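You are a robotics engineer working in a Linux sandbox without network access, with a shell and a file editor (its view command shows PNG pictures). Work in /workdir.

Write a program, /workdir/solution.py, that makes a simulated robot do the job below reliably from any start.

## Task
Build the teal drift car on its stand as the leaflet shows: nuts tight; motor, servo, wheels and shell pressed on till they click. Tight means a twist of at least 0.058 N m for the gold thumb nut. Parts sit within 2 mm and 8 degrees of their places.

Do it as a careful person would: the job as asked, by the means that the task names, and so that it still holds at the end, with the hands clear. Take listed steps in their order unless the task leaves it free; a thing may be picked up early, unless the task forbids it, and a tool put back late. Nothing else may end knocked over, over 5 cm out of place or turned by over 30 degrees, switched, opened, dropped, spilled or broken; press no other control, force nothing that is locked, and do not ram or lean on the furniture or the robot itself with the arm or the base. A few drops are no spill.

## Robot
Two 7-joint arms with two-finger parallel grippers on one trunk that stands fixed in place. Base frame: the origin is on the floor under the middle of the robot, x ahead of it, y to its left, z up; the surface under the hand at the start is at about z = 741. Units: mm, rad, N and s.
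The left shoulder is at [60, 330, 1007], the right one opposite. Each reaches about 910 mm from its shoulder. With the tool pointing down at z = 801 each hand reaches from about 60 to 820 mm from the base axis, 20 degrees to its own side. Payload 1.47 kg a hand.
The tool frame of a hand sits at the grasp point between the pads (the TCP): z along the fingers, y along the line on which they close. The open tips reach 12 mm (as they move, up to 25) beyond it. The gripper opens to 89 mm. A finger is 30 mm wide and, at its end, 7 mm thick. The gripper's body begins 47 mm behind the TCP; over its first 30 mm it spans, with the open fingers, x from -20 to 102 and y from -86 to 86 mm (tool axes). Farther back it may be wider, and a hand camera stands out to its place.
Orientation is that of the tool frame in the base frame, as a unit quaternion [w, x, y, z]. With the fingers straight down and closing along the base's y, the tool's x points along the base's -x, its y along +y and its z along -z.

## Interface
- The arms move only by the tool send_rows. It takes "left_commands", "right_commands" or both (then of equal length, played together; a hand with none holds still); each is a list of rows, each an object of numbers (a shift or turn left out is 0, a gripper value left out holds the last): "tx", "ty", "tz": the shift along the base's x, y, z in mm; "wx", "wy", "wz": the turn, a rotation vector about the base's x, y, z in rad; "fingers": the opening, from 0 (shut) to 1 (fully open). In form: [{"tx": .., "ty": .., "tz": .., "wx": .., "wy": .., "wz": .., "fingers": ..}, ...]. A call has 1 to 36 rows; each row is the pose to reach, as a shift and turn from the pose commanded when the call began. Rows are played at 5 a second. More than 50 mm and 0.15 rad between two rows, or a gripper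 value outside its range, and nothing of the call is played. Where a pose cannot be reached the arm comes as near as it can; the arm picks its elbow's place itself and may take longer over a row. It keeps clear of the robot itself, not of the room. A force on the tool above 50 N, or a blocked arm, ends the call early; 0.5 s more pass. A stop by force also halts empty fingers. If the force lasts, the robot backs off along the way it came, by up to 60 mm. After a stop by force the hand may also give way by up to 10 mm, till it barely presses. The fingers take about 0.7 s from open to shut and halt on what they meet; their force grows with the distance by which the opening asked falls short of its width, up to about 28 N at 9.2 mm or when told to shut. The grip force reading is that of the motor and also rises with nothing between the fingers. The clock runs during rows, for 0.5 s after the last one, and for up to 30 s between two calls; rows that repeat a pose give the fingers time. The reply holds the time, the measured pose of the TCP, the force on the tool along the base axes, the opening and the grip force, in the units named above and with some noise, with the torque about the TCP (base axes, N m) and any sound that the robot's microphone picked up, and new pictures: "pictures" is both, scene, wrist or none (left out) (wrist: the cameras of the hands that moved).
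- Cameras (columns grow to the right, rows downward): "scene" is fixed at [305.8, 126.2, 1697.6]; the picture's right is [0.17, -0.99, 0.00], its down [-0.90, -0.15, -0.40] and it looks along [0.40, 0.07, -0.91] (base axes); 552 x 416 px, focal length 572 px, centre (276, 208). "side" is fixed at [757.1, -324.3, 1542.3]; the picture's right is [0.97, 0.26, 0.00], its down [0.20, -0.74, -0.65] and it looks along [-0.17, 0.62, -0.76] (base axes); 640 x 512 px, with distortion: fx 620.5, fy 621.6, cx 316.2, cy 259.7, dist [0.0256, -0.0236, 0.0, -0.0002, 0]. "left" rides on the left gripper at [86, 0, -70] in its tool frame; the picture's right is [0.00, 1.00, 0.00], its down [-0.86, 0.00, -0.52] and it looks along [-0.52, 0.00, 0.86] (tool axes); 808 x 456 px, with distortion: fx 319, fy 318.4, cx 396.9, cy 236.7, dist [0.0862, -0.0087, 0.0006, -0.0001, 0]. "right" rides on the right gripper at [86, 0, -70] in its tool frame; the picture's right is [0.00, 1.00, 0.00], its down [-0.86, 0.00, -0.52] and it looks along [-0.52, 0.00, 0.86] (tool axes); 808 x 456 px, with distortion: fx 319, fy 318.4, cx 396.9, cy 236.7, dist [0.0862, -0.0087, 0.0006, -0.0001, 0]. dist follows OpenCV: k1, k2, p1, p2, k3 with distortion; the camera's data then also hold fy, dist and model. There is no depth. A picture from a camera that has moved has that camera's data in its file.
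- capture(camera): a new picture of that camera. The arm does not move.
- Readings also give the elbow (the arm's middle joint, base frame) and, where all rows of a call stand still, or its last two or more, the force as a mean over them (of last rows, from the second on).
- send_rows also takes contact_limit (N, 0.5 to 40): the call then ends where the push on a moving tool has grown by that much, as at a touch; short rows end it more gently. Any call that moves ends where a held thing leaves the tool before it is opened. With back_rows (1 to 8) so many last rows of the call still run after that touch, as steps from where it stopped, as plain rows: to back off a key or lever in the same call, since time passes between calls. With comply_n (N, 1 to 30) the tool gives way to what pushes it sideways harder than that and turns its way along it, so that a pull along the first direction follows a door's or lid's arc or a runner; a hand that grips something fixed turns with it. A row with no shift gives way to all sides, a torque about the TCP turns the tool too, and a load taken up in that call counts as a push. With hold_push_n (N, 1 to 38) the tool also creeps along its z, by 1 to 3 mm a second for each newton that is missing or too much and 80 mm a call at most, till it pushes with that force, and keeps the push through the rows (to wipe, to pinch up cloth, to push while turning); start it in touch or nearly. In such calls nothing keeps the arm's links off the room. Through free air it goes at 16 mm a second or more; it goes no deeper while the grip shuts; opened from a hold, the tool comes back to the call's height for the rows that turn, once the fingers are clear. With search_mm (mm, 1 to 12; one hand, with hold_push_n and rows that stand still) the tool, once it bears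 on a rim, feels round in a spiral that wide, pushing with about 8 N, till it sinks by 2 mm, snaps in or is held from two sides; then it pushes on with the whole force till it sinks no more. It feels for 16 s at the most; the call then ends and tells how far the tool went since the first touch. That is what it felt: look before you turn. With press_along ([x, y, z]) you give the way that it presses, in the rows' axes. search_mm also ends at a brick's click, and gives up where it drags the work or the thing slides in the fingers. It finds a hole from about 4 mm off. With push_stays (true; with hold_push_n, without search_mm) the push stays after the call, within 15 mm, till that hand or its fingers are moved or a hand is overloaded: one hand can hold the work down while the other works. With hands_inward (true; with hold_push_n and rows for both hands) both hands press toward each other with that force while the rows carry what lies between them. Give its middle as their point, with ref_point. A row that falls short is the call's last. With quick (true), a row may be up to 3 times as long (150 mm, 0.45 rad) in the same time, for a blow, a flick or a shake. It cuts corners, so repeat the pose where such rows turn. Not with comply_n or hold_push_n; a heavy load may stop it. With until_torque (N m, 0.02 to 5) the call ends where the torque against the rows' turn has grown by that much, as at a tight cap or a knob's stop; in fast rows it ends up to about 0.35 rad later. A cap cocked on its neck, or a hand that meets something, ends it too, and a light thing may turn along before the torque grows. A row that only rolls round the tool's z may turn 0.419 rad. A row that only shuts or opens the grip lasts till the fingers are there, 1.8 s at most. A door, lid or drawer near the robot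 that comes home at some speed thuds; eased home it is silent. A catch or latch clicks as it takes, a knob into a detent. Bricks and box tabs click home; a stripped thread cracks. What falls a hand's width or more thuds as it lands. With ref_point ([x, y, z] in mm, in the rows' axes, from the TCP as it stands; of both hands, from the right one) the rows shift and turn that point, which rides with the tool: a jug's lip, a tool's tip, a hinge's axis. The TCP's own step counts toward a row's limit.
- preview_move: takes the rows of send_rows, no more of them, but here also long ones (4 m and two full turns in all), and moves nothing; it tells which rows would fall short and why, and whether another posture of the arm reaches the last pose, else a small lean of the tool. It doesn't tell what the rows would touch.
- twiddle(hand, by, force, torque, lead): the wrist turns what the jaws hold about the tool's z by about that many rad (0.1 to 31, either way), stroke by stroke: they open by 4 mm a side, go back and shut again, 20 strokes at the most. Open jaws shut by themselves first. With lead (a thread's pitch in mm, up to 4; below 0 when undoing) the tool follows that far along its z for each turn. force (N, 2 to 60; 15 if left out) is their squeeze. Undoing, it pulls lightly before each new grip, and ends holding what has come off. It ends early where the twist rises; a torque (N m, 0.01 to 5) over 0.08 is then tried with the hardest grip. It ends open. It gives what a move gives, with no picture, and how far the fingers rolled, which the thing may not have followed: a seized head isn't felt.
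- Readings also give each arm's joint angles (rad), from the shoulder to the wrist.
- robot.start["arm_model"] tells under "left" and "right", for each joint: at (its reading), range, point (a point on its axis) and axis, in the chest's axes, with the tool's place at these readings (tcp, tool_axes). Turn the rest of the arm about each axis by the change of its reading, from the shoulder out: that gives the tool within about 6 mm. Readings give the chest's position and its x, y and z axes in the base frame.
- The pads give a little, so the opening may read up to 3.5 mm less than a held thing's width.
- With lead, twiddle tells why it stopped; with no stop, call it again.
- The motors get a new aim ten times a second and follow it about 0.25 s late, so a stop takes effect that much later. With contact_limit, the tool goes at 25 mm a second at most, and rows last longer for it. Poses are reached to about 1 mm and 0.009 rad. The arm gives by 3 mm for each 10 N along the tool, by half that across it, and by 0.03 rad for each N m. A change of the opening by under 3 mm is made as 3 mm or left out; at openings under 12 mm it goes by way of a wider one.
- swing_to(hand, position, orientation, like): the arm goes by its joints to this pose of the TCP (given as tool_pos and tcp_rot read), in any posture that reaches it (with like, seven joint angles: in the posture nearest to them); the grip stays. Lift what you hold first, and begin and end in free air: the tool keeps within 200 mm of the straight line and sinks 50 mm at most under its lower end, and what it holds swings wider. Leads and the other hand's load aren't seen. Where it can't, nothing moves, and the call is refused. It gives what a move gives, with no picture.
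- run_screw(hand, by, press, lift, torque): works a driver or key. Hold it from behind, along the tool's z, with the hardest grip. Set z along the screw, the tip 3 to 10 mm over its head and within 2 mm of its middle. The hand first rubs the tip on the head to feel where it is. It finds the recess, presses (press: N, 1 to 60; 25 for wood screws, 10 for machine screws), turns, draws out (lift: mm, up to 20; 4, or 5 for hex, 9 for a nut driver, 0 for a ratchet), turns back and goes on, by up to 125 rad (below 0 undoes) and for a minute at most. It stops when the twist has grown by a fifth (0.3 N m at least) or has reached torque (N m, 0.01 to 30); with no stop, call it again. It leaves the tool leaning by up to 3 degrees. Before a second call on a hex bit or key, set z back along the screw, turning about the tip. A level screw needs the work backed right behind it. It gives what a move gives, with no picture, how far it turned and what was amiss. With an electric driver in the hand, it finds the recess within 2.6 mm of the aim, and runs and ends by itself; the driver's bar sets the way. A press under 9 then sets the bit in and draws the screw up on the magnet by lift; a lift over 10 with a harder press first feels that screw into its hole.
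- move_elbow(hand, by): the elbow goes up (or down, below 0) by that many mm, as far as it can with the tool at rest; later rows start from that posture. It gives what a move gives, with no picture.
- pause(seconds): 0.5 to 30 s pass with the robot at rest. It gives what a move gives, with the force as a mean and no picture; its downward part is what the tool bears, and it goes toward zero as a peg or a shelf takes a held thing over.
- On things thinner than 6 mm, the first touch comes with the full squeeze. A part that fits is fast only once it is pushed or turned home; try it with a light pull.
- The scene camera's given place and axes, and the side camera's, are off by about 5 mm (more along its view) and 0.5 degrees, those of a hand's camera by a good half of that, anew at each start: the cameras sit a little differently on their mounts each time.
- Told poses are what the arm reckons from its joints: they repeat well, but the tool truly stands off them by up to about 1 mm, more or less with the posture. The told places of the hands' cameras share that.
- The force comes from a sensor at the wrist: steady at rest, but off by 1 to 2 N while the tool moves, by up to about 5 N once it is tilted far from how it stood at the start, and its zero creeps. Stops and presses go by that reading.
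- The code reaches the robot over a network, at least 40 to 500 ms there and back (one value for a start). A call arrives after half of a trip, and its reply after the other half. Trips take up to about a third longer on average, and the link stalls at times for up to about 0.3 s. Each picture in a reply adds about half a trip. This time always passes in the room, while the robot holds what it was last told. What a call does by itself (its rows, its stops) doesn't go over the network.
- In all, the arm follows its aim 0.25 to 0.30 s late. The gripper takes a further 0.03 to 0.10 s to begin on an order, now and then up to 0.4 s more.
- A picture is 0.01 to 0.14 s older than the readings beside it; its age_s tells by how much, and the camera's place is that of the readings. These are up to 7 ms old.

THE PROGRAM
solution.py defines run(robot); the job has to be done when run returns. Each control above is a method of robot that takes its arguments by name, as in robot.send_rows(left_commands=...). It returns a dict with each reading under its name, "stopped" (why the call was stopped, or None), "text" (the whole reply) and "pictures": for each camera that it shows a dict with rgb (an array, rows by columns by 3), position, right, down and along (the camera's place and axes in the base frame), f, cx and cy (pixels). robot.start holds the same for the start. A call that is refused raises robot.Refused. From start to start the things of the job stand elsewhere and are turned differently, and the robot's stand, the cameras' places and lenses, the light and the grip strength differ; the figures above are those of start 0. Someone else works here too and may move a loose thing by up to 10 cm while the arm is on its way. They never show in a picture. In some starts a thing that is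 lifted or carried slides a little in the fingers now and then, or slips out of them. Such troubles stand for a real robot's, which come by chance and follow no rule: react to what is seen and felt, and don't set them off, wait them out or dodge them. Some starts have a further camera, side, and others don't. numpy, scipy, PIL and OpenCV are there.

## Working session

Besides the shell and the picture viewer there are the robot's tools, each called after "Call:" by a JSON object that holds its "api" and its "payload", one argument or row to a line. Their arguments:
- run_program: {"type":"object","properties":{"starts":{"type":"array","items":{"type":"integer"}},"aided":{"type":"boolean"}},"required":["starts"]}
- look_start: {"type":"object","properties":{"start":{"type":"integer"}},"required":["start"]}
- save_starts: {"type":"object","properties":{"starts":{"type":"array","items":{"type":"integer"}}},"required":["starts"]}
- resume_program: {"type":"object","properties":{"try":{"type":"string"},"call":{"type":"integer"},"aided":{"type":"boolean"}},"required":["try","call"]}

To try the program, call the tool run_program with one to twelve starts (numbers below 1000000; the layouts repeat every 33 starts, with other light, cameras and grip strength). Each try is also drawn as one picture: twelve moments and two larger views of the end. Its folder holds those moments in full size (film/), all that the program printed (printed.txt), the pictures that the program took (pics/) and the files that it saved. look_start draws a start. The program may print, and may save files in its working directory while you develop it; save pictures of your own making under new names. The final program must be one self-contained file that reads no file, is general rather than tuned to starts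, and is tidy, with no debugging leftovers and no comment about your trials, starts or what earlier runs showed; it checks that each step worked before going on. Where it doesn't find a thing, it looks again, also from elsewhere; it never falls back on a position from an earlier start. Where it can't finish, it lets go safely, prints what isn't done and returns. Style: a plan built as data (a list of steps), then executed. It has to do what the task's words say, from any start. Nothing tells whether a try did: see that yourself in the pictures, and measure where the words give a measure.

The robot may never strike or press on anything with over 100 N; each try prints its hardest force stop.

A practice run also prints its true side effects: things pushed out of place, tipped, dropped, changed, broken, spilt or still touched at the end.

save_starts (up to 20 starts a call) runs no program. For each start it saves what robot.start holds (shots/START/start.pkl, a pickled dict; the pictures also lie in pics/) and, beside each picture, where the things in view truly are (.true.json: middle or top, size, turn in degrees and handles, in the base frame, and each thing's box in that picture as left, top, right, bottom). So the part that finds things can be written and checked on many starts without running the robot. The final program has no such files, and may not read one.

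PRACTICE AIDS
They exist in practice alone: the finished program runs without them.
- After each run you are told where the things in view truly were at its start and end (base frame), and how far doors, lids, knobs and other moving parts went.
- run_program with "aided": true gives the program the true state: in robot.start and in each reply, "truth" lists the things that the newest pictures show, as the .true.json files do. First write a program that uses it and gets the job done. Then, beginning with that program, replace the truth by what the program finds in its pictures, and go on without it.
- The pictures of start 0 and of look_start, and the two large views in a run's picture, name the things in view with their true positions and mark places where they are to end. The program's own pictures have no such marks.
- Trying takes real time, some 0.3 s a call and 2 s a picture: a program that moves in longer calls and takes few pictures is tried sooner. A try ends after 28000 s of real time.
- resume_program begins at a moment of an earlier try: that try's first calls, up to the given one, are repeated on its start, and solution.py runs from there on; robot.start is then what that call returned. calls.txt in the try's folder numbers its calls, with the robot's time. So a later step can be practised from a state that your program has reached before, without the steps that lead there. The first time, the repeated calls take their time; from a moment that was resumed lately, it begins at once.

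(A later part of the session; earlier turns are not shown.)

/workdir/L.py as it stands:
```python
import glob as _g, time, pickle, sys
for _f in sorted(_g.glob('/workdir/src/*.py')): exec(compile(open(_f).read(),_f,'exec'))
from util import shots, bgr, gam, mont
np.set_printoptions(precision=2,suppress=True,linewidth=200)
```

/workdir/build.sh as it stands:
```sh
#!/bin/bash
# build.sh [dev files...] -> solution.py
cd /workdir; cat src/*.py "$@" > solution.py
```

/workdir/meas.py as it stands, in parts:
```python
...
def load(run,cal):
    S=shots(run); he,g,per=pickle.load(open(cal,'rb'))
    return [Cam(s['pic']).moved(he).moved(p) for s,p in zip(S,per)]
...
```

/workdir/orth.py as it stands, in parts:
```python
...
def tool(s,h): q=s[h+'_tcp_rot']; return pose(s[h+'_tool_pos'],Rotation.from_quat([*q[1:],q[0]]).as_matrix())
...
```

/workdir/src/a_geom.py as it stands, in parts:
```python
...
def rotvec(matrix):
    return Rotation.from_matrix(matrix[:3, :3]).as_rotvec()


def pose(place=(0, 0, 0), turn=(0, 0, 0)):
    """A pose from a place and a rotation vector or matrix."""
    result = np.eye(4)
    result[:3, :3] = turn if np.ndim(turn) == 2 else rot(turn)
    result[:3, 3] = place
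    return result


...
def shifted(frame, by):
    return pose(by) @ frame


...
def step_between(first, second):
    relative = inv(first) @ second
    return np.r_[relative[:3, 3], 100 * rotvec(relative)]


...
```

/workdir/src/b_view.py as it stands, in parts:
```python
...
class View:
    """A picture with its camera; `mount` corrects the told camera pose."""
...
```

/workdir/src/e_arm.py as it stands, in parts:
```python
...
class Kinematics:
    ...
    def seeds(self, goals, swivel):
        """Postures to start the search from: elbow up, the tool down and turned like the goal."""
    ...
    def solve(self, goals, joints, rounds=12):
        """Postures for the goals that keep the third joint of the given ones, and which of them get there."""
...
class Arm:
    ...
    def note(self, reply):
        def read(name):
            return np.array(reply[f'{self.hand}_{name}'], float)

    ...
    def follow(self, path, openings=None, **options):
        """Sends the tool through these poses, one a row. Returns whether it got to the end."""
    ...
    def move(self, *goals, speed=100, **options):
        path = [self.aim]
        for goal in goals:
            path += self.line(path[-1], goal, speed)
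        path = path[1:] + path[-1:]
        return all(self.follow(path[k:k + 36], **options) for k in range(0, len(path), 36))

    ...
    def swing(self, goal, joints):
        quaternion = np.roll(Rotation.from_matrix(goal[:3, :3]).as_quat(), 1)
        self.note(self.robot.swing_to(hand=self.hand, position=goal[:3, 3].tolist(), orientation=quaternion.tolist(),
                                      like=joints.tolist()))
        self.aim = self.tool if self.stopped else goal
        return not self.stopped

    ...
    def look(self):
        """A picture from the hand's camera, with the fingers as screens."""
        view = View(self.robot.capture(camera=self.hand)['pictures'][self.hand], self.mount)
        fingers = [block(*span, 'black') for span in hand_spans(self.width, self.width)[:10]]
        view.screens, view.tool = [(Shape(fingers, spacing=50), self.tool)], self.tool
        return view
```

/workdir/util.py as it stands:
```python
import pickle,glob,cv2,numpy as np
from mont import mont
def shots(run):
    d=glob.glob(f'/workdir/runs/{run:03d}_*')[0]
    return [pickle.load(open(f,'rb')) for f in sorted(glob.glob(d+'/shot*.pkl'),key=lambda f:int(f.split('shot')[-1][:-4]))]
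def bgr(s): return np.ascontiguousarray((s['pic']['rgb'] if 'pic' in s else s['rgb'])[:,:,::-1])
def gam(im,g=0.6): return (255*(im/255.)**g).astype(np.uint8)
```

View /workdir/start0/pics/000_left.png

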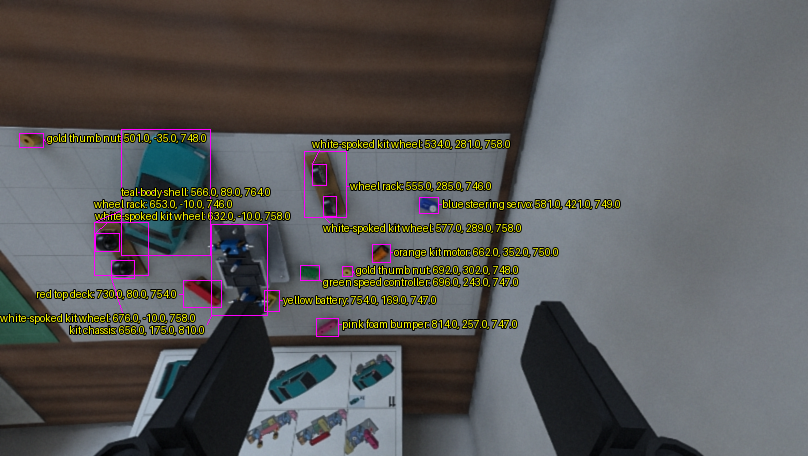

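View /workdir/start0/pics/000_scene.png

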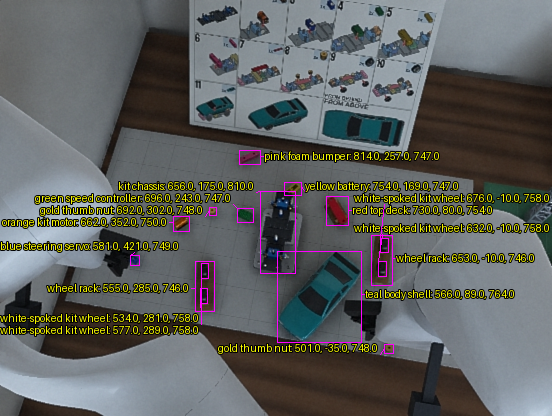

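```bash
cd /workdir && pkill -f sim.py; grep -h -E "start|NONE|NO RELOC" v/p1.txt v/p2.txt | cut -c1-90 | head -100; sed -n 80,120p lib0.py; cat dims.py; tail -30 runs/008*/printed.txt | cut -c1-900
```

```text
start 0 [656. 175. 797.]
  speed c [696. 243.] 59 1.8 NONE 0.9s
  battery [754. 169.] 47 1.9 NONE 0.7s
start 1 [655. 125. 797.]
  top dec [768.  29.] 5 0.4 NONE 0.1s
       NO RELOCATION 1.7s
  nut     [800. 168.] 6 0.6 NONE 0.6s
start 2 [655. 175. 797.]
  shell   [779. 237.] 186 0.0 NONE 0.7s
       NO RELOCATION 1.8s
start 3 [655. 125. 797.]
  top dec [763.  13.] 5 0.4 NONE 0.1s
       NO RELOCATION 1.0s
  nut     [761. 159.] 6 0.6 NONE 0.4s
  nut     [793. 112.] 6 0.6 NONE 0.5s
start 4 [655. 125. 797.]
  servo   [649. 169.] 32 2.1 NONE 0.6s
  bumper  [566. 147.] 442 0.1 NONE 2.0s
  top dec [759.  -2.] 5 0.4 NONE 0.1s
       NO RELOCATION 1.2s
start 5 [706. 175. 797.]
  motor   [754. 230.] 60 1.2 NONE 0.7s
  bumper  [796. 214.] 432 0.1 NONE 2.1s
  top dec [797.  61.] 5 0.4 NONE 0.1s
       NO RELOCATION 1.2s
  nut     [896. 296.] 6 0.6 NONE 0.3s
start 6 [655. 125. 797.]
  battery [672.  47.] 47 1.9 NONE 0.7s
  top dec [717. -13.] 5 0.4 NONE 0.1s
       NO RELOCATION 1.1s
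  nut     [805. 231.] 6 0.6 NONE 0.6s
  shell   [ 785. -140.] 172 0.0 NONE 0.5s
       NO RELOCATION 1.6s
start 7 [655. 125. 797.]
  top dec [744.  43.] 5 0.4 NONE 0.1s
       NO RELOCATION 1.1s
start 8 [656. 125. 797.]
  bumper  [617.  64.] 442 0.1 NONE 1.8s
  nut     [743. 128.] 6 0.6 NONE 0.4s
start 9 [655. 125. 797.]
  top dec [761. -12.] 5 0.4 NONE 0.1s
       NO RELOCATION 1.1s
  nut     [772.  61.] 6 0.6 NONE 0.5s
start 10 [655. 125. 797.]
start 17 [655. 125. 797.]
  bumper  [781. -41.] 442 0.1 NONE 2.1s
  top dec [718.   2.] 5 0.4 NONE 0.1s
       NO RELOCATION 1.0s
  nut     [787. -96.] 6 0.6 NONE 0.5s
  nut     [767. 169.] 6 0.6 NONE 0.4s
start 18 [655. 175. 797.]
  servo   [644. 252.] 32 2.1 NONE 0.6s
  top dec [766. 162.] 5 0.4 NONE 0.1s
       NO RELOCATION 1.1s
start 19 [655. 125. 797.]
  servo   [735. 142.] 32 2.1 NONE 0.6s
  speed c [791. 112.] 57 1.8 NONE 0.9s
  top dec [728. -15.] 5 0.4 NONE 0.1s
       NO RELOCATION 1.0s
  nut     [ 685. -194.] 6 0.6 NONE 0.4s
start 20 [656. 125. 797.]
  servo   [787. 311.] 32 2.1 NONE 0.6s
  top dec [694. -38.] 5 0.4 NONE 0.1s
       NO RELOCATION 1.2s
  nut     [725. 154.] 6 0.6 NONE 0.3s
start 21 [655. 125. 797.]
  bumper  [809. 178.] 438 0.1 NONE 1.6s
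  top dec [770.  25.] 5 0.4 NONE 0.1s
       NO RELOCATION 1.5s
  nut     [655. -80.] 6 0.6 NONE 0.6s
start 22 [655. 125. 797.]
  bumper  [735.  64.] 442 0.1 NONE 1.5s
  top dec [761. -26.] 5 0.4 NONE 0.1s
       NO RELOCATION 1.0s
start 23 [655. 125. 797.]
  motor   [734. 196.] 90 0.9 NONE 0.7s
  servo   [787.  94.] 32 2.1 NONE 0.6s
  top dec [737. -39.] 5 0.4 NONE 0.1s
       NO RELOCATION 1.1s
  nut     [753. -89.] 6 0.6 NONE 0.7s
start 24 [655. 125. 797.]
  battery [592. 155.] 47 1.9 NONE 0.7s
       NO RELOCATION 5.1s
  top dec [770.  96.] 5 0.4 NONE 0.1s
       NO RELOCATION 1.2s
start 25 [706. 225. 797.]
  battery [763. 296.] 47 1.9 NONE 0.8s
  top dec [827. 169.] 5 0.4 NONE 0.1s
       NO RELOCATION 1.0s
  shell   [780. -46.] 168 0.0 NONE 0.6s
       NO RELOCATION 1.5s
start 26 [656. 125. 797.]
  motor   [722. -67.] 90 0.9 NONE 0.7s
  top dec [793.  25.] 5 0.4 NONE 0.1s
       NO RELOCATION 1.2s
  nut     [790. -98.] 6 0.6 NONE 0.5s
start 27 [655. 125. 797.]
    def shot(s,h,tag=''):
        r=s.r.capture(camera=h); s.n+=1
        d={k:v for k,v in s.last.items() if k!='pictures'}; d['pic']=r['pictures'][h]; d['truth']=r.get('truth'); d['cam']=h; d['tag']=tag
        pickle.dump(d,open(f'shot{s.n:02d}.pkl','wb'))
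        return d
def split(R,h,p):
    z=R[:,2]; ax=np.cross([0,0,-1.],z); n=np.linalg.norm(ax)
    t=ax/n*np.arctan2(n,-z[2]) if n>1e-9 else np.zeros(3)
    x=(expR(t).T@R)[:,0]; yaw=np.arctan2(x[1],x[0])
    az=np.arctan2(p[1]-(330 if h=='left' else -330),p[0]-60)
    return t,az+(yaw-az+np.pi)%(2*np.pi)-np.pi
def join(t,yaw): return expR(t)@expR([0,0,yaw])@FAR
def move(s,h,p,R,f=None,hold=1,quiet=False,**kw):
    p=np.array(p,float); p0,R0=s.pose(h); t0,y0=split(R0,h,p0); t1,y1=split(R,h,p)
    n=int(max(1,np.ceil(np.linalg.norm(p-p0)/45),np.ceil((np.linalg.norm(t1-t0)+abs(y1-y0))/0.14)))
    P=[(p0+(p-p0)*k/n,join(t0+(t1-t0)*k/n,y0+(y1-y0)*k/n)) for k in list(range(1,n+1))+[n]*hold]
    while P:
        m=len(P) if len(P)<=20 else 18
        C,P=P[:m],P[m:]; p0,R0=s.pose(h); rows=[]
        for a,Ra in C:
            r=dict(zip(['tx','ty','tz','wx','wy','wz'],[float(x) for x in np.r_[a-p0,Rot.from_matrix(Ra@R0.T).as_rotvec()]]))
            if f is not None: r['fingers']=f
            rows.append(r)
        s.last=s.r.send_rows(**{h+'_commands':rows},**kw)
        if s.last['stopped']: break
    p1,R1=s.pose(h); e=np.linalg.norm(Rot.from_matrix(R@R1.T).as_rotvec())
    if not quiet or s.last['stopped'] or np.linalg.norm(p1-p)>3 or e>.03:
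        print('move',h,np.round(p),'err',np.round(p1-p,1),round(e,3),s.last['stopped'],s.last[h+'_joint angles'],s.last[h+'_wrist_force'],s.last[h+'_gripper_width'])
    return s.last
B.move=move
def truth(st,name): return [t for t in st['truth'] if name in t['name']]
import sys
exec(open('L.py').read())
np.set_printoptions(precision=2,suppress=True,linewidth=200)
def views(run,per=None):
    he,g,p=pickle.load(open('cal5.pkl','rb')); S=shots(run)
    return [View(s['pic'],nudged(nudged(np.eye(4),he),p[i] if run==5 else np.zeros(6))) for i,s in enumerate(S)]
def fitdims(V,build,par,T,sig=0.5,tsig=(2,2,1,.3,.3,2),reaches=(3,2,1.5,1.2,1.2,1.0),vsig=None):
    keys=list(par); x0=np.array([par[k] for k in keys],float); x=x0.copy(); T0=T; n=len(keys); nv=len(V); dv=np.zeros((nv,3))
    for reach in reaches:
        sh=build(**dict(zip(keys,x))); dP=[]
        for e in np.eye(n):
            for eps in (1e-4,-1e-4,1e-6):
                c=build(**dict(zip(keys,x+eps*e))).points
                if c.shape==sh.points.shape: break
            dP.append((c-sh.points)/eps)
        dP=np.array(dP); J=[];E=[];W=[]
        for k,v in enumerate(V):
            idx,o=sh.seen_edges(apply(inv(T),v.eye)); m=v.shows(apply(T,sh.points[idx])); idx=idx[m];o=o[m]
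            if len(idx)<10: continue
            px,nr,w=find_edges(v,apply(T,sh.points[idx])+dv[k],sh.tangents[idx]@T[:3,:3].T,reach)
            f=lambda s:((v.project(apply(nudged(T,s[:6]),sh.points[idx]+np.tensordot(s[9:],dP[:,idx],1))+dv[k]+s[6:9])-px)*nr).sum(1)
            e,j=jacobian(f,9+n); jj=np.zeros((len(e),6+n+3*nv)); jj[:,:6]=j[:,:6]; jj[:,6:6+n]=j[:,9:]; jj[:,6+n+3*k:9+n+3*k]=j[:,6:9]
            J.append(jj);E.append(e);W.append(w*np.where(o,1,.5))
        J=np.vstack(J);E=np.concatenate(E);W=np.concatenate(W)
        pw=1/np.r_[tsig,np.full(n,sig),np.full(3*nv,vsig or 0.12)]**2; off=np.r_[step_between(T0,T),x-x0,dv.ravel()]; s=np.zeros(len(pw))
        for tol in np.geomspace(reach,.35,6):
            w=W/(1+((E+J@s)/tol)**2)**2/.5**2; H=(J.T*w)@J+np.diag(pw); s=-np.linalg.solve(H,(J.T*w)@E+pw*off)
        T=nudged(T,s[:6]); x=x+s[6:6+n]; dv+=s[6+n:].reshape(-1,3)
    sd=np.sqrt(np.diag(np.linalg.inv(H)))[6:6+n]
    print('pose',T[:3,3],rotvec(T)/DEG,'mad',np.median(abs((E+J@s)[W>.2])).round(3))
    print(', '.join(f'{k}={v:.2f}'+('?' if s>.12 else '') for k,v,s in zip(keys,x,sd)))
    return build(**dict(zip(keys,x))),T
def overlay(v,sh,T,sc=3,pad=12,g=0.7):
    idx,o=sh.seen_edges(apply(inv(T),v.eye)); P=apply(T,sh.points[idx]); px=v.project(P); m=v.shows(P)
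    if m.sum()==0: return np.zeros((10,10,3),np.uint8)
    lo=np.maximum(px[m].min(0)-pad,0).astype(int); hi=np.minimum(px[m].max(0)+pad,v.size).astype(int)
    im=cv2.resize(gam(v.rgb[lo[1]:hi[1],lo[0]:hi[0],::-1],g),None,fx=sc,fy=sc,interpolation=cv2.INTER_CUBIC)
    for p,oo in zip(px[m],o[m]): cv2.circle(im,tuple((((p-lo+.5)*sc-.5)*16).astype(int)),12,(0,255,0) if oo else (0,255,255),-1,cv2.LINE_AA,4)
    return im
move right [ 669. -159.  775.] err [0.7 0.4 0.8] 0.008 None [0.284, 0.778, -0.014, 1.473, 0.012, 0.89, 1.395] [0.0, 0.8, 1.9] 57.6
    70.6 [669.7, -158.6, 775.8] [0.0, 0.8, 1.9] [-0.05, 0.01, 0.0] 57.6 None
time_s: 70.6
left_tool_pos: [500.7, 329.4, 1000.0]
left_tcp_rot: [0.001, 1.0, -0.002, -0.002]
left_wrist_force: [0.0, 0.3, 0.0]
left_mean force: [0.01, 0.2, 0.05]
left_ft_torque: [-0.05, -0.02, -0.01]
left_gripper_width: 88.8
left_grip_force: 0.1
left_joint angles: [0.103, -0.113, -0.098, 2.068, -0.01, 1.19, 0.007]
left_elbow: [79.2, 333.0, 1303.7]
right_tool_pos: [669.7, -158.6, 775.8]
right_tcp_rot: [0.001, 0.845, -0.534, -0.001]
right_wrist_force: [0.0, 0.8, 1.9]
right_mean force: [-0.09, 0.47, 1.67]
right_ft_torque: [-0.05, 0.01, 0.0]
right_gripper_width: 57.6
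right_grip_force: 11.9
right_joint angles: [0.284, 0.778, -0.014, 1.473, 0.012, 0.89, 1.395]
right_elbow: [293.9, -262.1, 1179.1]
right joints allow a turn about the tool's z of: [2.094, -4.887]
chest position: [0.0, 0.0, 1007.1]
chest axes: [[1.0, 0.0, 0.0], [0.0, 1.0, 0.0], [0.0, 0.0, 1.0]]
move right [ 669. -159.  900.] err [-0.4 -0.2  0.8] 0.007 None [0.288, 0.609, -0.023, 1.386, 0.017, 1.14, 1.398] [0.0, 0.2, 0.0] 57.6
swing right [ 600 -150 1000] want [ 0.32  0.32 -0.    1.53 -0.    1.29  0.32] 0.0 got [0.305, 0.326, 0.017, 1.525, -0.003, 1.293, 0.323] [ 0.3  0.1 -0.4]
swing right [ 600  -50 1000] want [ 0.17  0.34 -0.    1.79  1.19  1.17 -0.43] 0.0 got [0.152, 0.337, 0.024, 1.792, 1.178, 1.164, -0.431] [-0.4  0.5  0.1]
swing left [ 600.   96. 1037.] want [0.08 0.28 0.   1.76 1.1  1.27 1.2 ] 0.0 got [0.11, 0.272, -0.035, 1.768, 1.114, 1.276, 1.189] [-0.4   0.29  0.3 ]
swing left [600.  73. 999.] want [0.05 0.42 0.   1.84 1.44 1.4  0.9 ] 0.0 got [0.03, 0.417, 0.026, 1.838, 1.426, 1.391, 0.904] [-0.5   0.7  -0.13]
swing left [555.  85. 984.] want [-0.02  0.64 -0.    1.97 -1.41 -1.3  -2.47] 0.0 got [-0.054, 0.641, 0.038, 1.965, -1.424, -1.286, -2.477] [-0.33  0.37  0.14]
```

```bash
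cd /workdir && python3 -c "
exec(open('L.py').read())
S=shots(8)
for s in S[9:11]:
    print({k:v for k,v in s['pic'].items() if k!='rgb'}); print(s['right_tool_pos'],s['right_tcp_rot'],s['right_joint angles']); print(s['truth'][:3])
    print([k for k in s])
st=pickle.load(open('shots/9/start.pkl','rb'))
print(st['arm_model']['left'])
np.set_printoptions(precision=5)
for s in S[2:13]:
    v=View(s['pic']); T=pose(s['right_tool_pos'],Rotation.from_quat(np.roll(s['right_tcp_rot'],-1)).as_matrix())
    print(step_between(CAMERA,inv(T)@v.told))
"; cat runs/008*/printed.txt | cut -c1-260 | head -70
```

```text
{'position': array([668.5, -44.5, 927.6]), 'right': array([ 1., -0.,  0.]), 'down': array([-0.  , -0.82,  0.57]), 'along': array([ 0.  , -0.57, -0.82]), 'f': 319.0, 'cx': 396.9, 'cy': 236.7, 'fy': 318.4, 'dist': array([ 0.09, -0.01,  0.  , -0.  ,  0.  ]), 'model': 'radial', 'age_s': 0.04}
[669.3, -134.6, 863.2] [0.024, 0.706, 0.707, -0.022] [0.312, 0.696, 0.024, 1.347, -0.086, 1.119, -1.201]
[{'name': 'green speed controller', 'centre': [702.0, 273.0, 747.0], 'size': [26.0, 15.0, 11.0], 'yaw': 139.0, 'tilt': 0, 'foot_top_z': [742.0, 753.0]}, {'name': 'yellow battery', 'centre': [499.0, 123.0, 747.0], 'size': [43.0, 15.0, 11.0], 'yaw': -172.0, 'tilt': 0, 'foot_top_z': [742.0, 753.0]}, {'name': 'pink foam bumper', 'centre': [636.0, 335.0, 747.0], 'size': [42.0, 10.0, 10.0], 'yaw': -65.0, 'tilt': 0, 'foot_top_z': [742.0, 752.0]}]
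['stopped', 'text', 'time_s', 'left_tool_pos', 'left_tcp_rot', 'left_wrist_force', 'left_ft_torque', 'left_gripper_width', 'left_grip_force', 'left_joint angles', 'left_elbow', 'right_tool_pos', 'right_tcp_rot', 'right_wrist_force', 'right_ft_torque', 'right_gripper_width', 'right_grip_force', 'right_joint angles', 'right_elbow', 'chest position', 'chest axes', 'truth', 'pic', 'cam', 'tag']
{'position': array([ 704.7, -237.1,  845.6]), 'right': array([-0.91, -0.42,  0.  ]), 'down': array([-0.36,  0.78,  0.52]), 'along': array([-0.22,  0.47, -0.86]), 'f': 319.0, 'cx': 396.9, 'cy': 236.7, 'fy': 318.4, 'dist': array([ 0.09, -0.01,  0.  , -0.  ,  0.  ]), 'model': 'radial', 'age_s': 0.022}
[668.8, -158.7, 775.1] [0.001, 0.843, -0.538, 0.0] [0.286, 0.777, -0.016, 1.48, 0.014, 0.887, 1.401]
[{'name': 'green speed controller', 'centre': [702.0, 273.0, 747.0], 'size': [26.0, 15.0, 11.0], 'yaw': 139.0, 'tilt': 0, 'foot_top_z': [742.0, 753.0]}, {'name': 'yellow battery', 'centre': [499.0, 123.0, 747.0], 'size': [43.0, 15.0, 11.0], 'yaw': -172.0, 'tilt': 0, 'foot_top_z': [742.0, 753.0]}, {'name': 'pink foam bumper', 'centre': [636.0, 335.0, 747.0], 'size': [42.0, 10.0, 10.0], 'yaw': -65.0, 'tilt': 0, 'foot_top_z': [742.0, 752.0]}]
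['stopped', 'text', 'time_s', 'left_tool_pos', 'left_tcp_rot', 'left_wrist_force', 'left_ft_torque', 'left_gripper_width', 'left_grip_force', 'left_joint angles', 'left_elbow', 'right_tool_pos', 'right_tcp_rot', 'right_wrist_force', 'right_ft_torque', 'right_gripper_width', 'right_grip_force', 'right_joint angles', 'right_elbow', "right joints allow a turn about the tool's z of", 'chest position', 'chest axes', 'truth', 'pic', 'cam', 'tag']
{'at': [0.36338, -0.33406, -0.0171, 1.98392, -0.00646, 1.49138, -2.79375], 'range': [[-3.05433, 3.05433], [-2.02458, 2.05949], [-3.05433, 3.05433], [-0.05236, 3.15905], [-3.05433, 3.05433], [-1.65806, 3.10669], [-3.05433, 3.05433]], 'point': [[60.0, 330.0, 0.0], [60.0, 330.0, 0.0], [-29.8, 364.2, 276.8], [16.9, 347.4, 294.0], [343.8, 229.4, 344.2], [343.8, 229.4, 344.2], [415.3, 203.5, 247.2]], 'axis': [[0.0, 0.0, -1.0], [0.3555, 0.9347, 0.0], [0.3065, -0.1166, -0.9447], [0.3403, 0.9403, -0.0056], [-0.9372, 0.3396, 0.079], [0.3408, 0.9402, 0.0009], [-0.0007, -0.0007, 1.0]], 'slides': [False, False, False, False, False, False, False], 'tcp': [415.4, 203.6, 97.4], 'tool_axes': [[-1.0, -0.0001, -0.0007], [-0.0001, 1.0, 0.0007], [0.0007, 0.0007, -1.0]]}
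[-486.6726  -332.5699     3.30493   -1.00802   -1.45579   -2.03028]
[-0.55538  0.00998 -1.05037  0.02931  0.11067  0.2502 ]
[-0.17804 -0.84297 -0.41464 -0.21877  0.06411 -0.20479]
[-0.27747 -1.06198 -0.68822  0.13136 -0.07839  0.0021 ]
[ 0.6389  -0.73743 -0.56254  0.05682 -0.12276  0.2841 ]
[-0.60174  0.12316 -0.1129  -0.00514 -0.2372   0.13875]
[ 0.44891  0.20311  0.16405 -0.07631 -0.07218 -0.09319]
[-0.48516  0.30341  0.03645  0.04454 -0.21373  0.16193]
[ 0.57746 -0.04945 -0.50454 -0.13206 -0.00301  0.00585]
[ 0.7921  -0.08644 -0.34636  0.04999 -0.06394  0.01923]
[ 1.1818  -1.03487  0.37699 -0.13262 -0.00279  0.09489]
swing right [ 420 -330 1000] want [-0.   -0.39  0.    2.33 -0.    1.2   0.  ] 0.0 got [0.003, -0.393, -0.003, 2.334, -0.002, 1.201, 0.002] [-0.1  0.  -0.4]
swing left [700 125 900] want [ 0.31  0.8  -0.    1.08  0.    1.27  0.31] 0.0 got [0.328, 0.799, -0.03, 1.068, 0.019, 1.278, 0.297] [0.1 0.1 0.2]
move left [728. 125. 835.] err [-0.4  0.1 -0.2] 0.003 None [0.311, 0.986, -0.026, 0.932, 0.024, 1.222, 0.29] [0.0, 0.0, 0.0] 0.0
move left [728. 125. 815.] err [ 0.  -0.1 11.8] 0.003 stopped in row 1 (left hand): the force on the tool changed by as much as was asked; the commanded pose now lies on the row's line, as far along as the tool got [0.311, 0.997, -0.026, 0.935, 0.024, 1.208, 0
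    12.1 [728.0, 125.0, 826.8] [-0.1, -0.1, 0.9] [0.01, 0.02, 0.0] 0.0 stopped in row 1 (left hand): the force on the tool changed by as much as was asked; the commanded pose now lies on the row's line, as far along as the tool got
time_s: 12.1
left_tool_pos: [728.0, 125.0, 826.8]
left_tcp_rot: [0.001, 1.0, 0.001, 0.001]
left_wrist_force: [-0.1, -0.1, 0.9]
left_ft_torque: [0.01, 0.02, 0.0]
left_gripper_width: 0.0
left_grip_force: 21.6
left_joint angles: [0.311, 0.997, -0.026, 0.935, 0.024, 1.208, 0.29]
left_elbow: [322.1, 247.0, 1122.1]
right_tool_pos: [419.9, -330.1, 999.9]
right_tcp_rot: [0.0, 1.0, 0.001, 0.001]
right_wrist_force: [-0.1, -0.2, 0.3]
right_ft_torque: [0.03, -0.01, 0.0]
right_gripper_width: 88.8
right_grip_force: 0.0
right_joint angles: [0.003, -0.393, -0.003, 2.332, -0.002, 1.201, 0.0]
right_elbow: [-4.1, -329.9, 1298.0]
left joints allow a turn about the tool's z of: [3.491, -2.967]
chest position: [-0.0, -0.1, 1007.2]
chest axes: [[1.0, 0.0, 0.0], [0.0, 1.0, 0.0], [0.0, 0.0, 1.0]]
stopped in row 1 (left hand): the force on the tool changed by as much as was asked; the commanded pose now lies on the row's line, as far along as the tool got
    15.8 [729.6, 124.0, 826.3] [-11.4, 3.1, 25.6] [0.08, 0.35, -0.02] 0.0 None
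time_s: 15.8
left_tool_pos: [729.6, 124.0, 826.3]
left_tcp_rot: [0.002, 1.0, 0.001, 0.006]
left_wrist_force: [-11.4, 3.1, 25.6]
left_mean force: [-9.58, 2.69, 21.75]
left_ft_torque: [0.08, 0.35, -0.02]
left_gripper_width: 0.0
left_grip_force: 21.7
left_joint angles: [0.311, 0.998, -0.024, 0.941, 0.024, 1.19, 0.288]
left_elbow: [322.1, 247.0, 1122.1]
right_tool_pos: [419.0, -330.1, 1000.4]
right_tcp_rot: [0.0, 1.0, 0.001, 0.001]
right_wrist_force: [-0.1, -0.1, 0.4]
right_mean force: [-0.18, -0.08, 0.33]
right_ft_torque: [0.02, -0.03, 0.0]
right_gripper_width: 88.8
right_grip_force: 0.0
right_joint angles: [0.003, -0.393, -0.003, 2.332, -0.002, 1.201, 0.0]
right_elbow: [-4.1, -329.9, 1298.0]
left joints allow a turn about the tool's z of: [3.665, -2.967]
chest position: [-0.9, -0.1, 1006.9]
chest axes: [[1.0, 0.0, 0.0009], [0.0, 1.0, 0.0], [-0.0009, 0.0, 1.0]]
    19.6 [729.7, 123.6, 826.3] [-10.5, 3.0, 24.6] [0.05, 0.35, -0.01] 0.0 None
time_s: 19.6
left_tool_pos: [729.7, 123.6, 826.3]
left_tcp_rot: [0.002, 1.0, 0.001, 0.006]
left_wrist_force: [-10.5, 3.0, 24.6]
left_mean force: [-10.77, 3.0, 24.89]
left_still pressing with: 25
left_ft_torque: [0.05, 0.35, -0.01]
left_gripper_width: 0.0
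left_grip_force: 21.8
left_joint angles: [0.311, 0.998, -0.024, 0.939, 0.024, 1.192, 0.29]
left_elbow: [322.1, 247.0, 1122.1]
right_tool_pos: [419.1, -330.1, 1000.4]
right_tcp_rot: [0.0, 1.0, 0.001, 0.001]
right_wrist_force: [-0.2, -0.1, 0.4]
right_mean force: [-0.19, -0.05, 0.34]
right_ft_torque: [0.01, -0.04, 0.0]
right_gripper_width: 88.8
right_grip_force: 0.0
right_joint angles: [0.003, -0.393, -0.003, 2.332, -0.002, 1.201, 0.0]
right_elbow: [-4.1, -329.9, 1298.0]
```

```bash
cd /workdir && cat > dev0.py <<'EOF'


# ---- development layer
import pickle, time, os, sys, traceback
np.set_printoptions(precision=2, suppress=True, linewidth=220)


class Spy:
    def __init__(self, robot):
        self.real, self.log, self.count, self.truth = robot, [], 0, robot.start.get('truth')
        self.start, self.Refused = robot.start, robot.Refused
        self.known = {}

    def __getattr__(self, name):
        def call(**kw):
            reply = getattr(self.real, name)(**kw)
            self.count += 1
            self.log.append((name, kw, {k: v for k, v in reply.items() if k != 'pictures'}))
            if reply.get('truth'):
                self.truth = reply['truth']
            for k, v in reply.items():
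                if 'sound' in k or 'heard' in k or 'micro' in k:
                    print('   SOUND', self.count, k, v)
            self.last = reply
            return reply
        return call

    def save(self):
        pickle.dump(self.log, open('log.pkl', 'wb'))
EOF
cat > exp.py <<'EOF'

def run(robot):
    robot = Spy(robot)
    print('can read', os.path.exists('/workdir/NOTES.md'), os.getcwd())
    arm = Arm(robot, 'left')
    goal = pose((690, 125, 900), FINGERS_DOWN)
    q, ok = arm.model.solve(goal[None], arm.model.seeds(goal[None], 0))
    arm.swing(goal, q[0])
    def show(tag):
        print(tag, 'aim', arm.aim[:3, 3], 'err', arm.tool[:3, 3] - arm.aim[:3, 3], rotvec(arm.tool[:3,:3] @ arm.aim[:3,:3].T) * 1000, arm.joints.round(3).tolist(), robot.last['time_s'])
    def cam():
        v = arm.look(); print('   cam', (v.told @ inv(CAMERA))[:3, 3] - arm.aim[:3, 3], rotvec((v.told @ inv(CAMERA))[:3,:3] @ arm.aim[:3,:3].T) * 1000, v.told[0,2].round(6))
    show('swing'); cam()
    for k in range(3):
        arm.note(robot.pause(seconds=0.5)); show('pause')
    cam()
    arm.move(shifted(goal, (20, 10, -30))); show('move'); cam()
    for k in range(3):
        arm.note(robot.pause(seconds=0.5)); show('pause')
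    cam()
    for k in range(3):
        arm.follow([arm.aim]); show('still')
    for axis in (X, Y, Z, -X, -Y, -Z):
        for k in range(8):
            arm.follow([shifted(arm.aim, axis * 0.25)]); show(f'step {axis}')
    robot.save()
EOF
./build.sh dev0.py exp.py
```

```text
(no output)
```

Call:
{"api": "run_program", "payload": {
  "starts": [9],
  "aided": true
}}

```text
start 9: the program ran to its end; ended at 63 s after 63 calls; force stops 0; side effects: none; picture: runs/009_start9/film.png
truly, at the start (base frame, mm): green speed controller middle [702.0, 273.0, 747.0], turned 139.0 degrees; yellow battery middle [499.0, 123.0, 747.0], turned -172.0 degrees; pink foam bumper middle [636.0, 335.0, 747.0], turned -65.0 degrees; red top deck middle [761.0, -12.0, 754.0], turned -64.0 degrees; orange kit motor middle [627.0, 402.0, 750.0], turned -14.0 degrees; blue steering servo middle [564.0, 247.0, 749.0], turned -1.0 degrees; gold thumb nut middle [465.0, 87.0, 746.0], turned 121.0 degrees; gold thumb nut middle [772.0, 61.0, 748.0], turned 174.0 degrees; white-spoked kit wheel middle [626.0, 185.0, 758.0], turned 4.0 degrees; white-spoked kit wheel middle [670.0, 187.0, 758.0], turned 4.0 degrees; white-spoked kit wheel middle [547.0, 29.0, 758.0], turned -171.0 degrees; white-spoked kit wheel middle [590.0, 36.0, 758.0], turned -171.0 degrees; teal body shell middle [669.0, -159.0, 764.0], turned -155.0 degrees; green start lamp middle [540.0, -340.0, 755.0], turned -81.0 degrees; red start lamp middle [608.0, -310.0, 755.0], turned -84.0 degrees; wheel rack middle [568.0, 32.0, 746.0], turned -81.0 degrees
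truly, at the end (base frame, mm): green speed controller middle [702.0, 273.0, 747.0], turned 139.0 degrees; yellow battery middle [499.0, 123.0, 747.0], turned -172.0 degrees; pink foam bumper middle [636.0, 335.0, 747.0], turned -65.0 degrees; red top deck middle [761.0, -12.0, 754.0], turned -64.0 degrees; orange kit motor middle [627.0, 402.0, 750.0], turned -14.0 degrees; blue steering servo middle [564.0, 247.0, 749.0], turned -1.0 degrees; gold thumb nut middle [465.0, 87.0, 746.0], turned 121.0 degrees; gold thumb nut middle [772.0, 61.0, 748.0], turned 174.0 degrees; white-spoked kit wheel middle [626.0, 185.0, 758.0], turned 4.0 degrees; white-spoked kit wheel middle [670.0, 187.0, 758.0], turned 4.0 degrees; white-spoked kit wheel middle [547.0, 29.0, 758.0], turned -171.0 degrees; white-spoked kit wheel middle [590.0, 36.0, 758.0], turned -171.0 degrees; teal body shell middle [669.0, -159.0, 764.0], turned -155.0 degrees; kit chassis middle [655.0, 125.0, 810.0], turned -90.0 degrees; wheel rack middle [647.0, 186.0, 746.0], turned -86.0 degrees; deck rest middle [761.0, -12.0, 747.0], turned -64.0 degrees
4.] [0.302, 0.845, -0.023, 1.07, 0.014, 1.227, 0.279] 45.9
step [-1. -0. -0.] aim [710.25 137.   872.  ] err [-0.35  0.3  -0.5 ] [ 4.  2. -4.] [0.302, 0.846, -0.023, 1.07, 0.014, 1.227, 0.279] 46.9
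step [-1. -0. -0.] aim [710. 137. 872.] err [-0.1  0.2 -0.4] [ 4.  2. -4.] [0.302, 0.846, -0.023, 1.07, 0.014, 1.227, 0.279] 47.8
step [-0. -1. -0.] aim [710.   136.75 872.  ] err [ 0.1  -0.85 -0.1 ] [ 4.  2. -4.] [0.304, 0.848, -0.023, 1.068, 0.014, 1.229, 0.281] 48.8
step [-0. -1. -0.] aim [710.  136.5 872. ] err [ 0.1 -0.5 -0.1] [ 4.  2. -4.] [0.304, 0.848, -0.023, 1.068, 0.014, 1.229, 0.281] 49.8
step [-0. -1. -0.] aim [710.   136.25 872.  ] err [ 0.1  -0.25 -0.1 ] [ 4.  2. -4.] [0.304, 0.848, -0.023, 1.068, 0.014, 1.229, 0.281] 50.7
step [-0. -1. -0.] aim [710. 136. 872.] err [ 0.1  0.  -0.1] [ 4.  2. -4.] [0.304, 0.848, -0.023, 1.068, 0.014, 1.229, 0.281] 51.7
step [-0. -1. -0.] aim [710.   135.75 872.  ] err [ 0.1   0.25 -0.1 ] [ 4.  2. -4.] [0.304, 0.848, -0.023, 1.068, 0.014, 1.229, 0.281] 52.6
step [-0. -1. -0.] aim [710.  135.5 872. ] err [ 0.1 -0.3 -0.3] [ 4.  2. -4.] [0.305, 0.848, -0.023, 1.066, 0.014, 1.229, 0.283] 53.6
step [-0. -1. -0.] aim [710.   135.25 872.  ] err [ 0.1   0.05 -0.3 ] [ 4.  2. -4.] [0.305, 0.848, -0.023, 1.066, 0.014, 1.229, 0.283] 54.6
step [-0. -1. -0.] aim [710. 135. 872.] err [ 0.1  0.3 -0.3] [ 4.  2. -4.] [0.305, 0.848, -0.023, 1.066, 0.014, 1.229, 0.283] 55.5
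step [-0. -0. -1.] aim [710.   135.   871.75] err [ 0.1   0.3  -0.05] [ 4.  2. -4.] [0.305, 0.848, -0.023, 1.066, 0.014, 1.229, 0.283] 56.5
step [-0. -0. -1.] aim [710.  135.  871.5] err [-0.1  0.2 -0.7] [ 4.  2. -4.] [0.305, 0.85, -0.023, 1.068, 0.014, 1.227, 0.283] 57.4
step [-0. -0. -1.] aim [710.   135.   871.25] err [-0.1   0.2  -0.45] [ 4.  2. -4.] [0.305, 0.85, -0.023, 1.068, 0.014, 1.227, 0.283] 58.4
step [-0. -0. -1.] aim [710. 135. 871.] err [-0.1  0.2 -0.2] [ 4.  2. -4.] [0.305, 0.85, -0.023, 1.068, 0.014, 1.227, 0.283] 59.4
step [-0. -0. -1.] aim [710.   135.   870.75] err [-0.1   0.2   0.05] [ 4.  2. -4.] [0.305, 0.85, -0.023, 1.068, 0.014, 1.227, 0.283] 60.3
step [-0. -0. -1.] aim [710.  135.  870.5] err [-0.1  0.2  0.3] [ 4.  2. -4.] [0.305, 0.85, -0.023, 1.068, 0.014, 1.227, 0.283] 61.3
step [-0. -0. -1.] aim [710.   135.   870.25] err [ 0.2   0.1  -0.55] [ 4.  0. -4.] [0.305, 0.85, -0.023, 1.068, 0.014, 1.223, 0.283] 62.2
step [-0. -0. -1.] aim [710. 135. 870.] err [ 0.1  0.1 -0.3] [ 4.  2. -4.] [0.305, 0.85, -0.023, 1.07, 0.014, 1.223, 0.283] 63.2
```

```bash
cd /workdir && head -62 runs/009*/printed.txt | cut -c1-170
```

```text
can read True /workdir/runs/009_start9
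swing aim [690. 125. 900.] err [ 0.   0.1 -0.2] [ 4.  2. -2.] [0.328, 0.749, -0.023, 1.155, 0.012, 1.239, 0.307] 4.4
   cam [ 0.5   0.09 -0.68] [ 3.94  1.44 -3.66] -0.518217
pause aim [690. 125. 900.] err [-0.1 -0.1 -0.2] [ 4.  2. -4.] [0.328, 0.749, -0.021, 1.155, 0.012, 1.239, 0.305] 5.9
pause aim [690. 125. 900.] err [-0.1 -0.1 -0.2] [ 4.  2. -4.] [0.328, 0.749, -0.021, 1.155, 0.012, 1.239, 0.305] 7.1
pause aim [690. 125. 900.] err [-0.1 -0.1 -0.2] [ 4.  2. -4.] [0.328, 0.749, -0.021, 1.155, 0.012, 1.239, 0.305] 8.3
   cam [ 0.52  0.12 -0.59] [ 3.75  1.22 -4.1 ] -0.518025
move aim [710. 135. 870.] err [ 0.1 -0.2 -0.1] [ 4.  2. -4.] [0.305, 0.85, -0.023, 1.068, 0.014, 1.225, 0.283] 10.0
   cam [ 0.61  0.1  -0.49] [ 3.71  1.3  -3.94] -0.518099
pause aim [710. 135. 870.] err [ 0.1 -0.1 -0.1] [ 4.  2. -4.] [0.305, 0.85, -0.023, 1.068, 0.014, 1.225, 0.283] 11.5
pause aim [710. 135. 870.] err [ 0.1 -0.1 -0.1] [ 4.  2. -4.] [0.305, 0.85, -0.023, 1.068, 0.014, 1.225, 0.283] 12.7
pause aim [710. 135. 870.] err [ 0.1 -0.1 -0.1] [ 4.  2. -4.] [0.305, 0.85, -0.023, 1.068, 0.014, 1.225, 0.283] 13.9
   cam [ 0.51 -0.   -0.49] [ 3.76  1.3  -3.89] -0.518099
still aim [710. 135. 870.] err [ 0.1 -0.1 -0.1] [ 4.  2. -4.] [0.305, 0.85, -0.023, 1.068, 0.014, 1.225, 0.283] 15.2
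still aim [710. 135. 870.] err [ 0.1 -0.1 -0.1] [ 4.  2. -4.] [0.305, 0.85, -0.023, 1.068, 0.014, 1.225, 0.283] 16.1
still aim [710. 135. 870.] err [ 0.1 -0.1 -0.1] [ 4.  2. -4.] [0.305, 0.85, -0.023, 1.068, 0.014, 1.225, 0.283] 17.1
step [1. 0. 0.] aim [710.25 135.   870.  ] err [-0.15 -0.1  -0.1 ] [ 4.  2. -4.] [0.305, 0.85, -0.023, 1.068, 0.014, 1.225, 0.283] 18.1
step [1. 0. 0.] aim [710.5 135.  870. ] err [-0.4 -0.1 -0.1] [ 4.  2. -4.] [0.305, 0.85, -0.023, 1.068, 0.014, 1.225, 0.283] 19.0
step [1. 0. 0.] aim [710.75 135.   870.  ] err [-0.65 -0.1  -0.1 ] [ 4.  2. -4.] [0.305, 0.85, -0.023, 1.068, 0.014, 1.225, 0.283] 20.0
step [1. 0. 0.] aim [711. 135. 870.] err [ 0.1  0.  -0.3] [ 4.  2. -4.] [0.305, 0.855, -0.023, 1.059, 0.014, 1.229, 0.281] 20.9
step [1. 0. 0.] aim [711.25 135.   870.  ] err [-0.15 -0.1  -0.2 ] [ 4.  2. -4.] [0.305, 0.855, -0.023, 1.059, 0.014, 1.229, 0.281] 21.9
step [1. 0. 0.] aim [711.5 135.  870. ] err [-0.4 -0.1 -0.2] [ 4.  2. -4.] [0.305, 0.855, -0.023, 1.059, 0.014, 1.229, 0.281] 22.9
step [1. 0. 0.] aim [711.75 135.   870.  ] err [-0.65 -0.1  -0.2 ] [ 4.  2. -4.] [0.305, 0.855, -0.023, 1.059, 0.014, 1.229, 0.281] 23.8
step [1. 0. 0.] aim [712. 135. 870.] err [-0.9 -0.1 -0.2] [ 4.  2. -4.] [0.305, 0.855, -0.023, 1.059, 0.014, 1.229, 0.281] 24.8
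step [0. 1. 0.] aim [712.   135.25 870.  ] err [-0.9  -0.35 -0.2 ] [ 4.  2. -4.] [0.305, 0.855, -0.023, 1.059, 0.014, 1.229, 0.281] 25.7
step [0. 1. 0.] aim [712.  135.5 870. ] err [-0.9 -0.6 -0.2] [ 4.  2. -4.] [0.305, 0.855, -0.023, 1.059, 0.014, 1.229, 0.281] 26.7
step [0. 1. 0.] aim [712.   135.75 870.  ] err [-0.9  -0.85 -0.2 ] [ 4.  2. -4.] [0.305, 0.855, -0.023, 1.059, 0.014, 1.229, 0.281] 27.7
step [0. 1. 0.] aim [712. 136. 870.] err [-1.1  0.1 -0.2] [ 4.  2. -4.] [0.304, 0.853, -0.023, 1.063, 0.016, 1.227, 0.279] 28.6
step [0. 1. 0.] aim [712.   136.25 870.  ] err [-1.1  -0.25 -0.2 ] [ 4.  2. -4.] [0.304, 0.853, -0.023, 1.063, 0.014, 1.227, 0.281] 29.6
step [0. 1. 0.] aim [712.  136.5 870. ] err [-1.1 -0.5 -0.2] [ 4.  2. -4.] [0.304, 0.853, -0.023, 1.063, 0.014, 1.227, 0.281] 30.5
step [0. 1. 0.] aim [712.   136.75 870.  ] err [-1.1  -0.75 -0.2 ] [ 4.  2. -4.] [0.304, 0.853, -0.023, 1.063, 0.014, 1.227, 0.281] 31.5
step [0. 1. 0.] aim [712. 137. 870.] err [-1.1 -1.  -0.2] [ 4.  2. -4.] [0.304, 0.853, -0.023, 1.063, 0.014, 1.227, 0.281] 32.5
step [0. 0. 1.] aim [712.   137.   870.25] err [-1.1  -1.   -0.45] [ 4.  2. -4.] [0.304, 0.853, -0.023, 1.063, 0.014, 1.227, 0.281] 33.4
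step [0. 0. 1.] aim [712.  137.  870.5] err [-1.1 -1.  -0.7] [ 4.  2. -4.] [0.304, 0.853, -0.023, 1.063, 0.014, 1.227, 0.281] 34.4
step [0. 0. 1.] aim [712.   137.   870.75] err [-0.7   0.    0.25] [ 4.  2. -4.] [0.302, 0.852, -0.023, 1.063, 0.016, 1.229, 0.279] 35.3
step [0. 0. 1.] aim [712. 137. 871.] err [-0.8 -0.1 -0.1] [ 4.  2. -4.] [0.302, 0.852, -0.023, 1.063, 0.016, 1.229, 0.279] 36.3
step [0. 0. 1.] aim [712.   137.   871.25] err [-0.8  -0.1  -0.35] [ 4.  2. -4.] [0.302, 0.852, -0.023, 1.063, 0.016, 1.229, 0.279] 37.3
step [0. 0. 1.] aim [712.  137.  871.5] err [-0.8 -0.1 -0.6] [ 4.  2. -4.] [0.302, 0.852, -0.023, 1.063, 0.016, 1.229, 0.279] 38.2
step [0. 0. 1.] aim [712.   137.   871.75] err [-0.8  -0.1  -0.85] [ 4.  2. -4.] [0.302, 0.852, -0.023, 1.063, 0.016, 1.229, 0.279] 39.2
step [0. 0. 1.] aim [712. 137. 872.] err [-0.8  0.  -0.1] [ 4.  2. -4.] [0.302, 0.852, -0.023, 1.061, 0.016, 1.23, 0.279] 40.1
step [-1. -0. -0.] aim [711.75 137.   872.  ] err [-0.55  0.    0.  ] [ 4.  2. -4.] [0.302, 0.852, -0.023, 1.061, 0.016, 1.23, 0.279] 41.1
step [-1. -0. -0.] aim [711.5 137.  872. ] err [-0.3  0.   0. ] [ 4.  2. -4.] [0.302, 0.852, -0.023, 1.061, 0.016, 1.23, 0.279] 42.1
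step [-1. -0. -0.] aim [711.25 137.   872.  ] err [-0.05  0.    0.  ] [ 4.  2. -4.] [0.302, 0.852, -0.023, 1.061, 0.016, 1.23, 0.279] 43.0
step [-1. -0. -0.] aim [711. 137. 872.] err [0.2 0.  0. ] [ 4.  2. -4.] [0.302, 0.852, -0.023, 1.061, 0.016, 1.23, 0.279] 44.0
step [-1. -0. -0.] aim [710.75 137.   872.  ] err [0.45 0.   0.  ] [ 4.  2. -4.] [0.302, 0.852, -0.023, 1.061, 0.016, 1.23, 0.279] 45.0
step [-1. -0. -0.] aim [710.5 137.  872. ] err [-0.4  0.2 -0.1] [ 4.  0. -4.] [0.302, 0.845, -0.023, 1.07, 0.014, 1.227, 0.279] 45.9
step [-1. -0. -0.] aim [710.25 137.   872.  ] err [-0.35  0.3  -0.5 ] [ 4.  2. -4.] [0.302, 0.846, -0.023, 1.07, 0.014, 1.227, 0.279] 46.9
step [-1. -0. -0.] aim [710. 137. 872.] err [-0.1  0.2 -0.4] [ 4.  2. -4.] [0.302, 0.846, -0.023, 1.07, 0.014, 1.227, 0.279] 47.8
step [-0. -1. -0.] aim [710.   136.75 872.  ] err [ 0.1  -0.85 -0.1 ] [ 4.  2. -4.] [0.304, 0.848, -0.023, 1.068, 0.014, 1.229, 0.281] 48.8
step [-0. -1. -0.] aim [710.  136.5 872. ] err [ 0.1 -0.5 -0.1] [ 4.  2. -4.] [0.304, 0.848, -0.023, 1.068, 0.014, 1.229, 0.281] 49.8
step [-0. -1. -0.] aim [710.   136.25 872.  ] err [ 0.1  -0.25 -0.1 ] [ 4.  2. -4.] [0.304, 0.848, -0.023, 1.068, 0.014, 1.229, 0.281] 50.7
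step [-0. -1. -0.] aim [710. 136. 872.] err [ 0.1  0.  -0.1] [ 4.  2. -4.] [0.304, 0.848, -0.023, 1.068, 0.014, 1.229, 0.281] 51.7
step [-0. -1. -0.] aim [710.   135.75 872.  ] err [ 0.1   0.25 -0.1 ] [ 4.  2. -4.] [0.304, 0.848, -0.023, 1.068, 0.014, 1.229, 0.281] 52.6
step [-0. -1. -0.] aim [710.  135.5 872. ] err [ 0.1 -0.3 -0.3] [ 4.  2. -4.] [0.305, 0.848, -0.023, 1.066, 0.014, 1.229, 0.283] 53.6
step [-0. -1. -0.] aim [710.   135.25 872.  ] err [ 0.1   0.05 -0.3 ] [ 4.  2. -4.] [0.305, 0.848, -0.023, 1.066, 0.014, 1.229, 0.283] 54.6
step [-0. -1. -0.] aim [710. 135. 872.] err [ 0.1  0.3 -0.3] [ 4.  2. -4.] [0.305, 0.848, -0.023, 1.066, 0.014, 1.229, 0.283] 55.5
step [-0. -0. -1.] aim [710.   135.   871.75] err [ 0.1   0.3  -0.05] [ 4.  2. -4.] [0.305, 0.848, -0.023, 1.066, 0.014, 1.229, 0.283] 56.5
step [-0. -0. -1.] aim [710.  135.  871.5] err [-0.1  0.2 -0.7] [ 4.  2. -4.] [0.305, 0.85, -0.023, 1.068, 0.014, 1.227, 0.283] 57.4
step [-0. -0. -1.] aim [710.   135.   871.25] err [-0.1   0.2  -0.45] [ 4.  2. -4.] [0.305, 0.85, -0.023, 1.068, 0.014, 1.227, 0.283] 58.4
step [-0. -0. -1.] aim [710. 135. 871.] err [-0.1  0.2 -0.2] [ 4.  2. -4.] [0.305, 0.85, -0.023, 1.068, 0.014, 1.227, 0.283] 59.4
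step [-0. -0. -1.] aim [710.   135.   870.75] err [-0.1   0.2   0.05] [ 4.  2. -4.] [0.305, 0.85, -0.023, 1.068, 0.014, 1.227, 0.283] 60.3
step [-0. -0. -1.] aim [710.  135.  870.5] err [-0.1  0.2  0.3] [ 4.  2. -4.] [0.305, 0.85, -0.023, 1.068, 0.014, 1.227, 0.283] 61.3
```

```bash
cd /workdir && cat > exp.py <<'EOF'

def run(robot):
    robot = Spy(robot)
    arm = Arm(robot, 'left')
    goal = pose((690, 125, 900), FINGERS_DOWN)
    q, ok = arm.model.solve(goal[None], arm.model.seeds(goal[None], 0))
    arm.swing(goal, q[0]); arm.aim = arm.tool
    def show(tag):
        print(tag, 'aim', arm.aim[:3, 3], 'tool', arm.tool[:3,3], 'err', arm.tool[:3, 3] - arm.aim[:3, 3], 'rot aim', rotvec(arm.aim[:3,:3]@FINGERS_DOWN)*1000, 'rot err', rotvec(arm.tool[:3,:3] @ arm.aim[:3,:3].T) * 1000)
    show('swing')
    rng = np.random.default_rng(0)
    for k in range(20):
        arm.follow([shifted(goal, rng.uniform(-4, 4, 3))] * 2); show('rand')
    for k in range(12):
        arm.follow([pose(goal[:3,3], rot(rng.uniform(-.03, .03, 3)) @ goal[:3,:3])] * 2); show('rot')
    for k in range(8):
        t = shifted(goal, X * 0.15 * k)
        arm.follow([shifted(t, 5 * Z), shifted(t, 5 * Z), t, t]); show('via')
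    for k in range(8):
        t = shifted(goal, X * 0.15 * k)
        arm.follow([shifted(t, 5 * X), shifted(t, 5 * X), t, t]); show('viax')
    for k in range(8):
        t = pose(goal[:3,3], rot(Y * 0.002 * k) @ goal[:3,:3])
        arm.follow([t, t]); show('roty')
    for k in range(6):
        t = shifted(goal, X * 0.2 * k)
        arm.swing(t, q[0]); show('swing'); arm.aim = arm.tool
    robot.save()
EOF
./build.sh dev0.py exp.py
```

```text
(no output)
```

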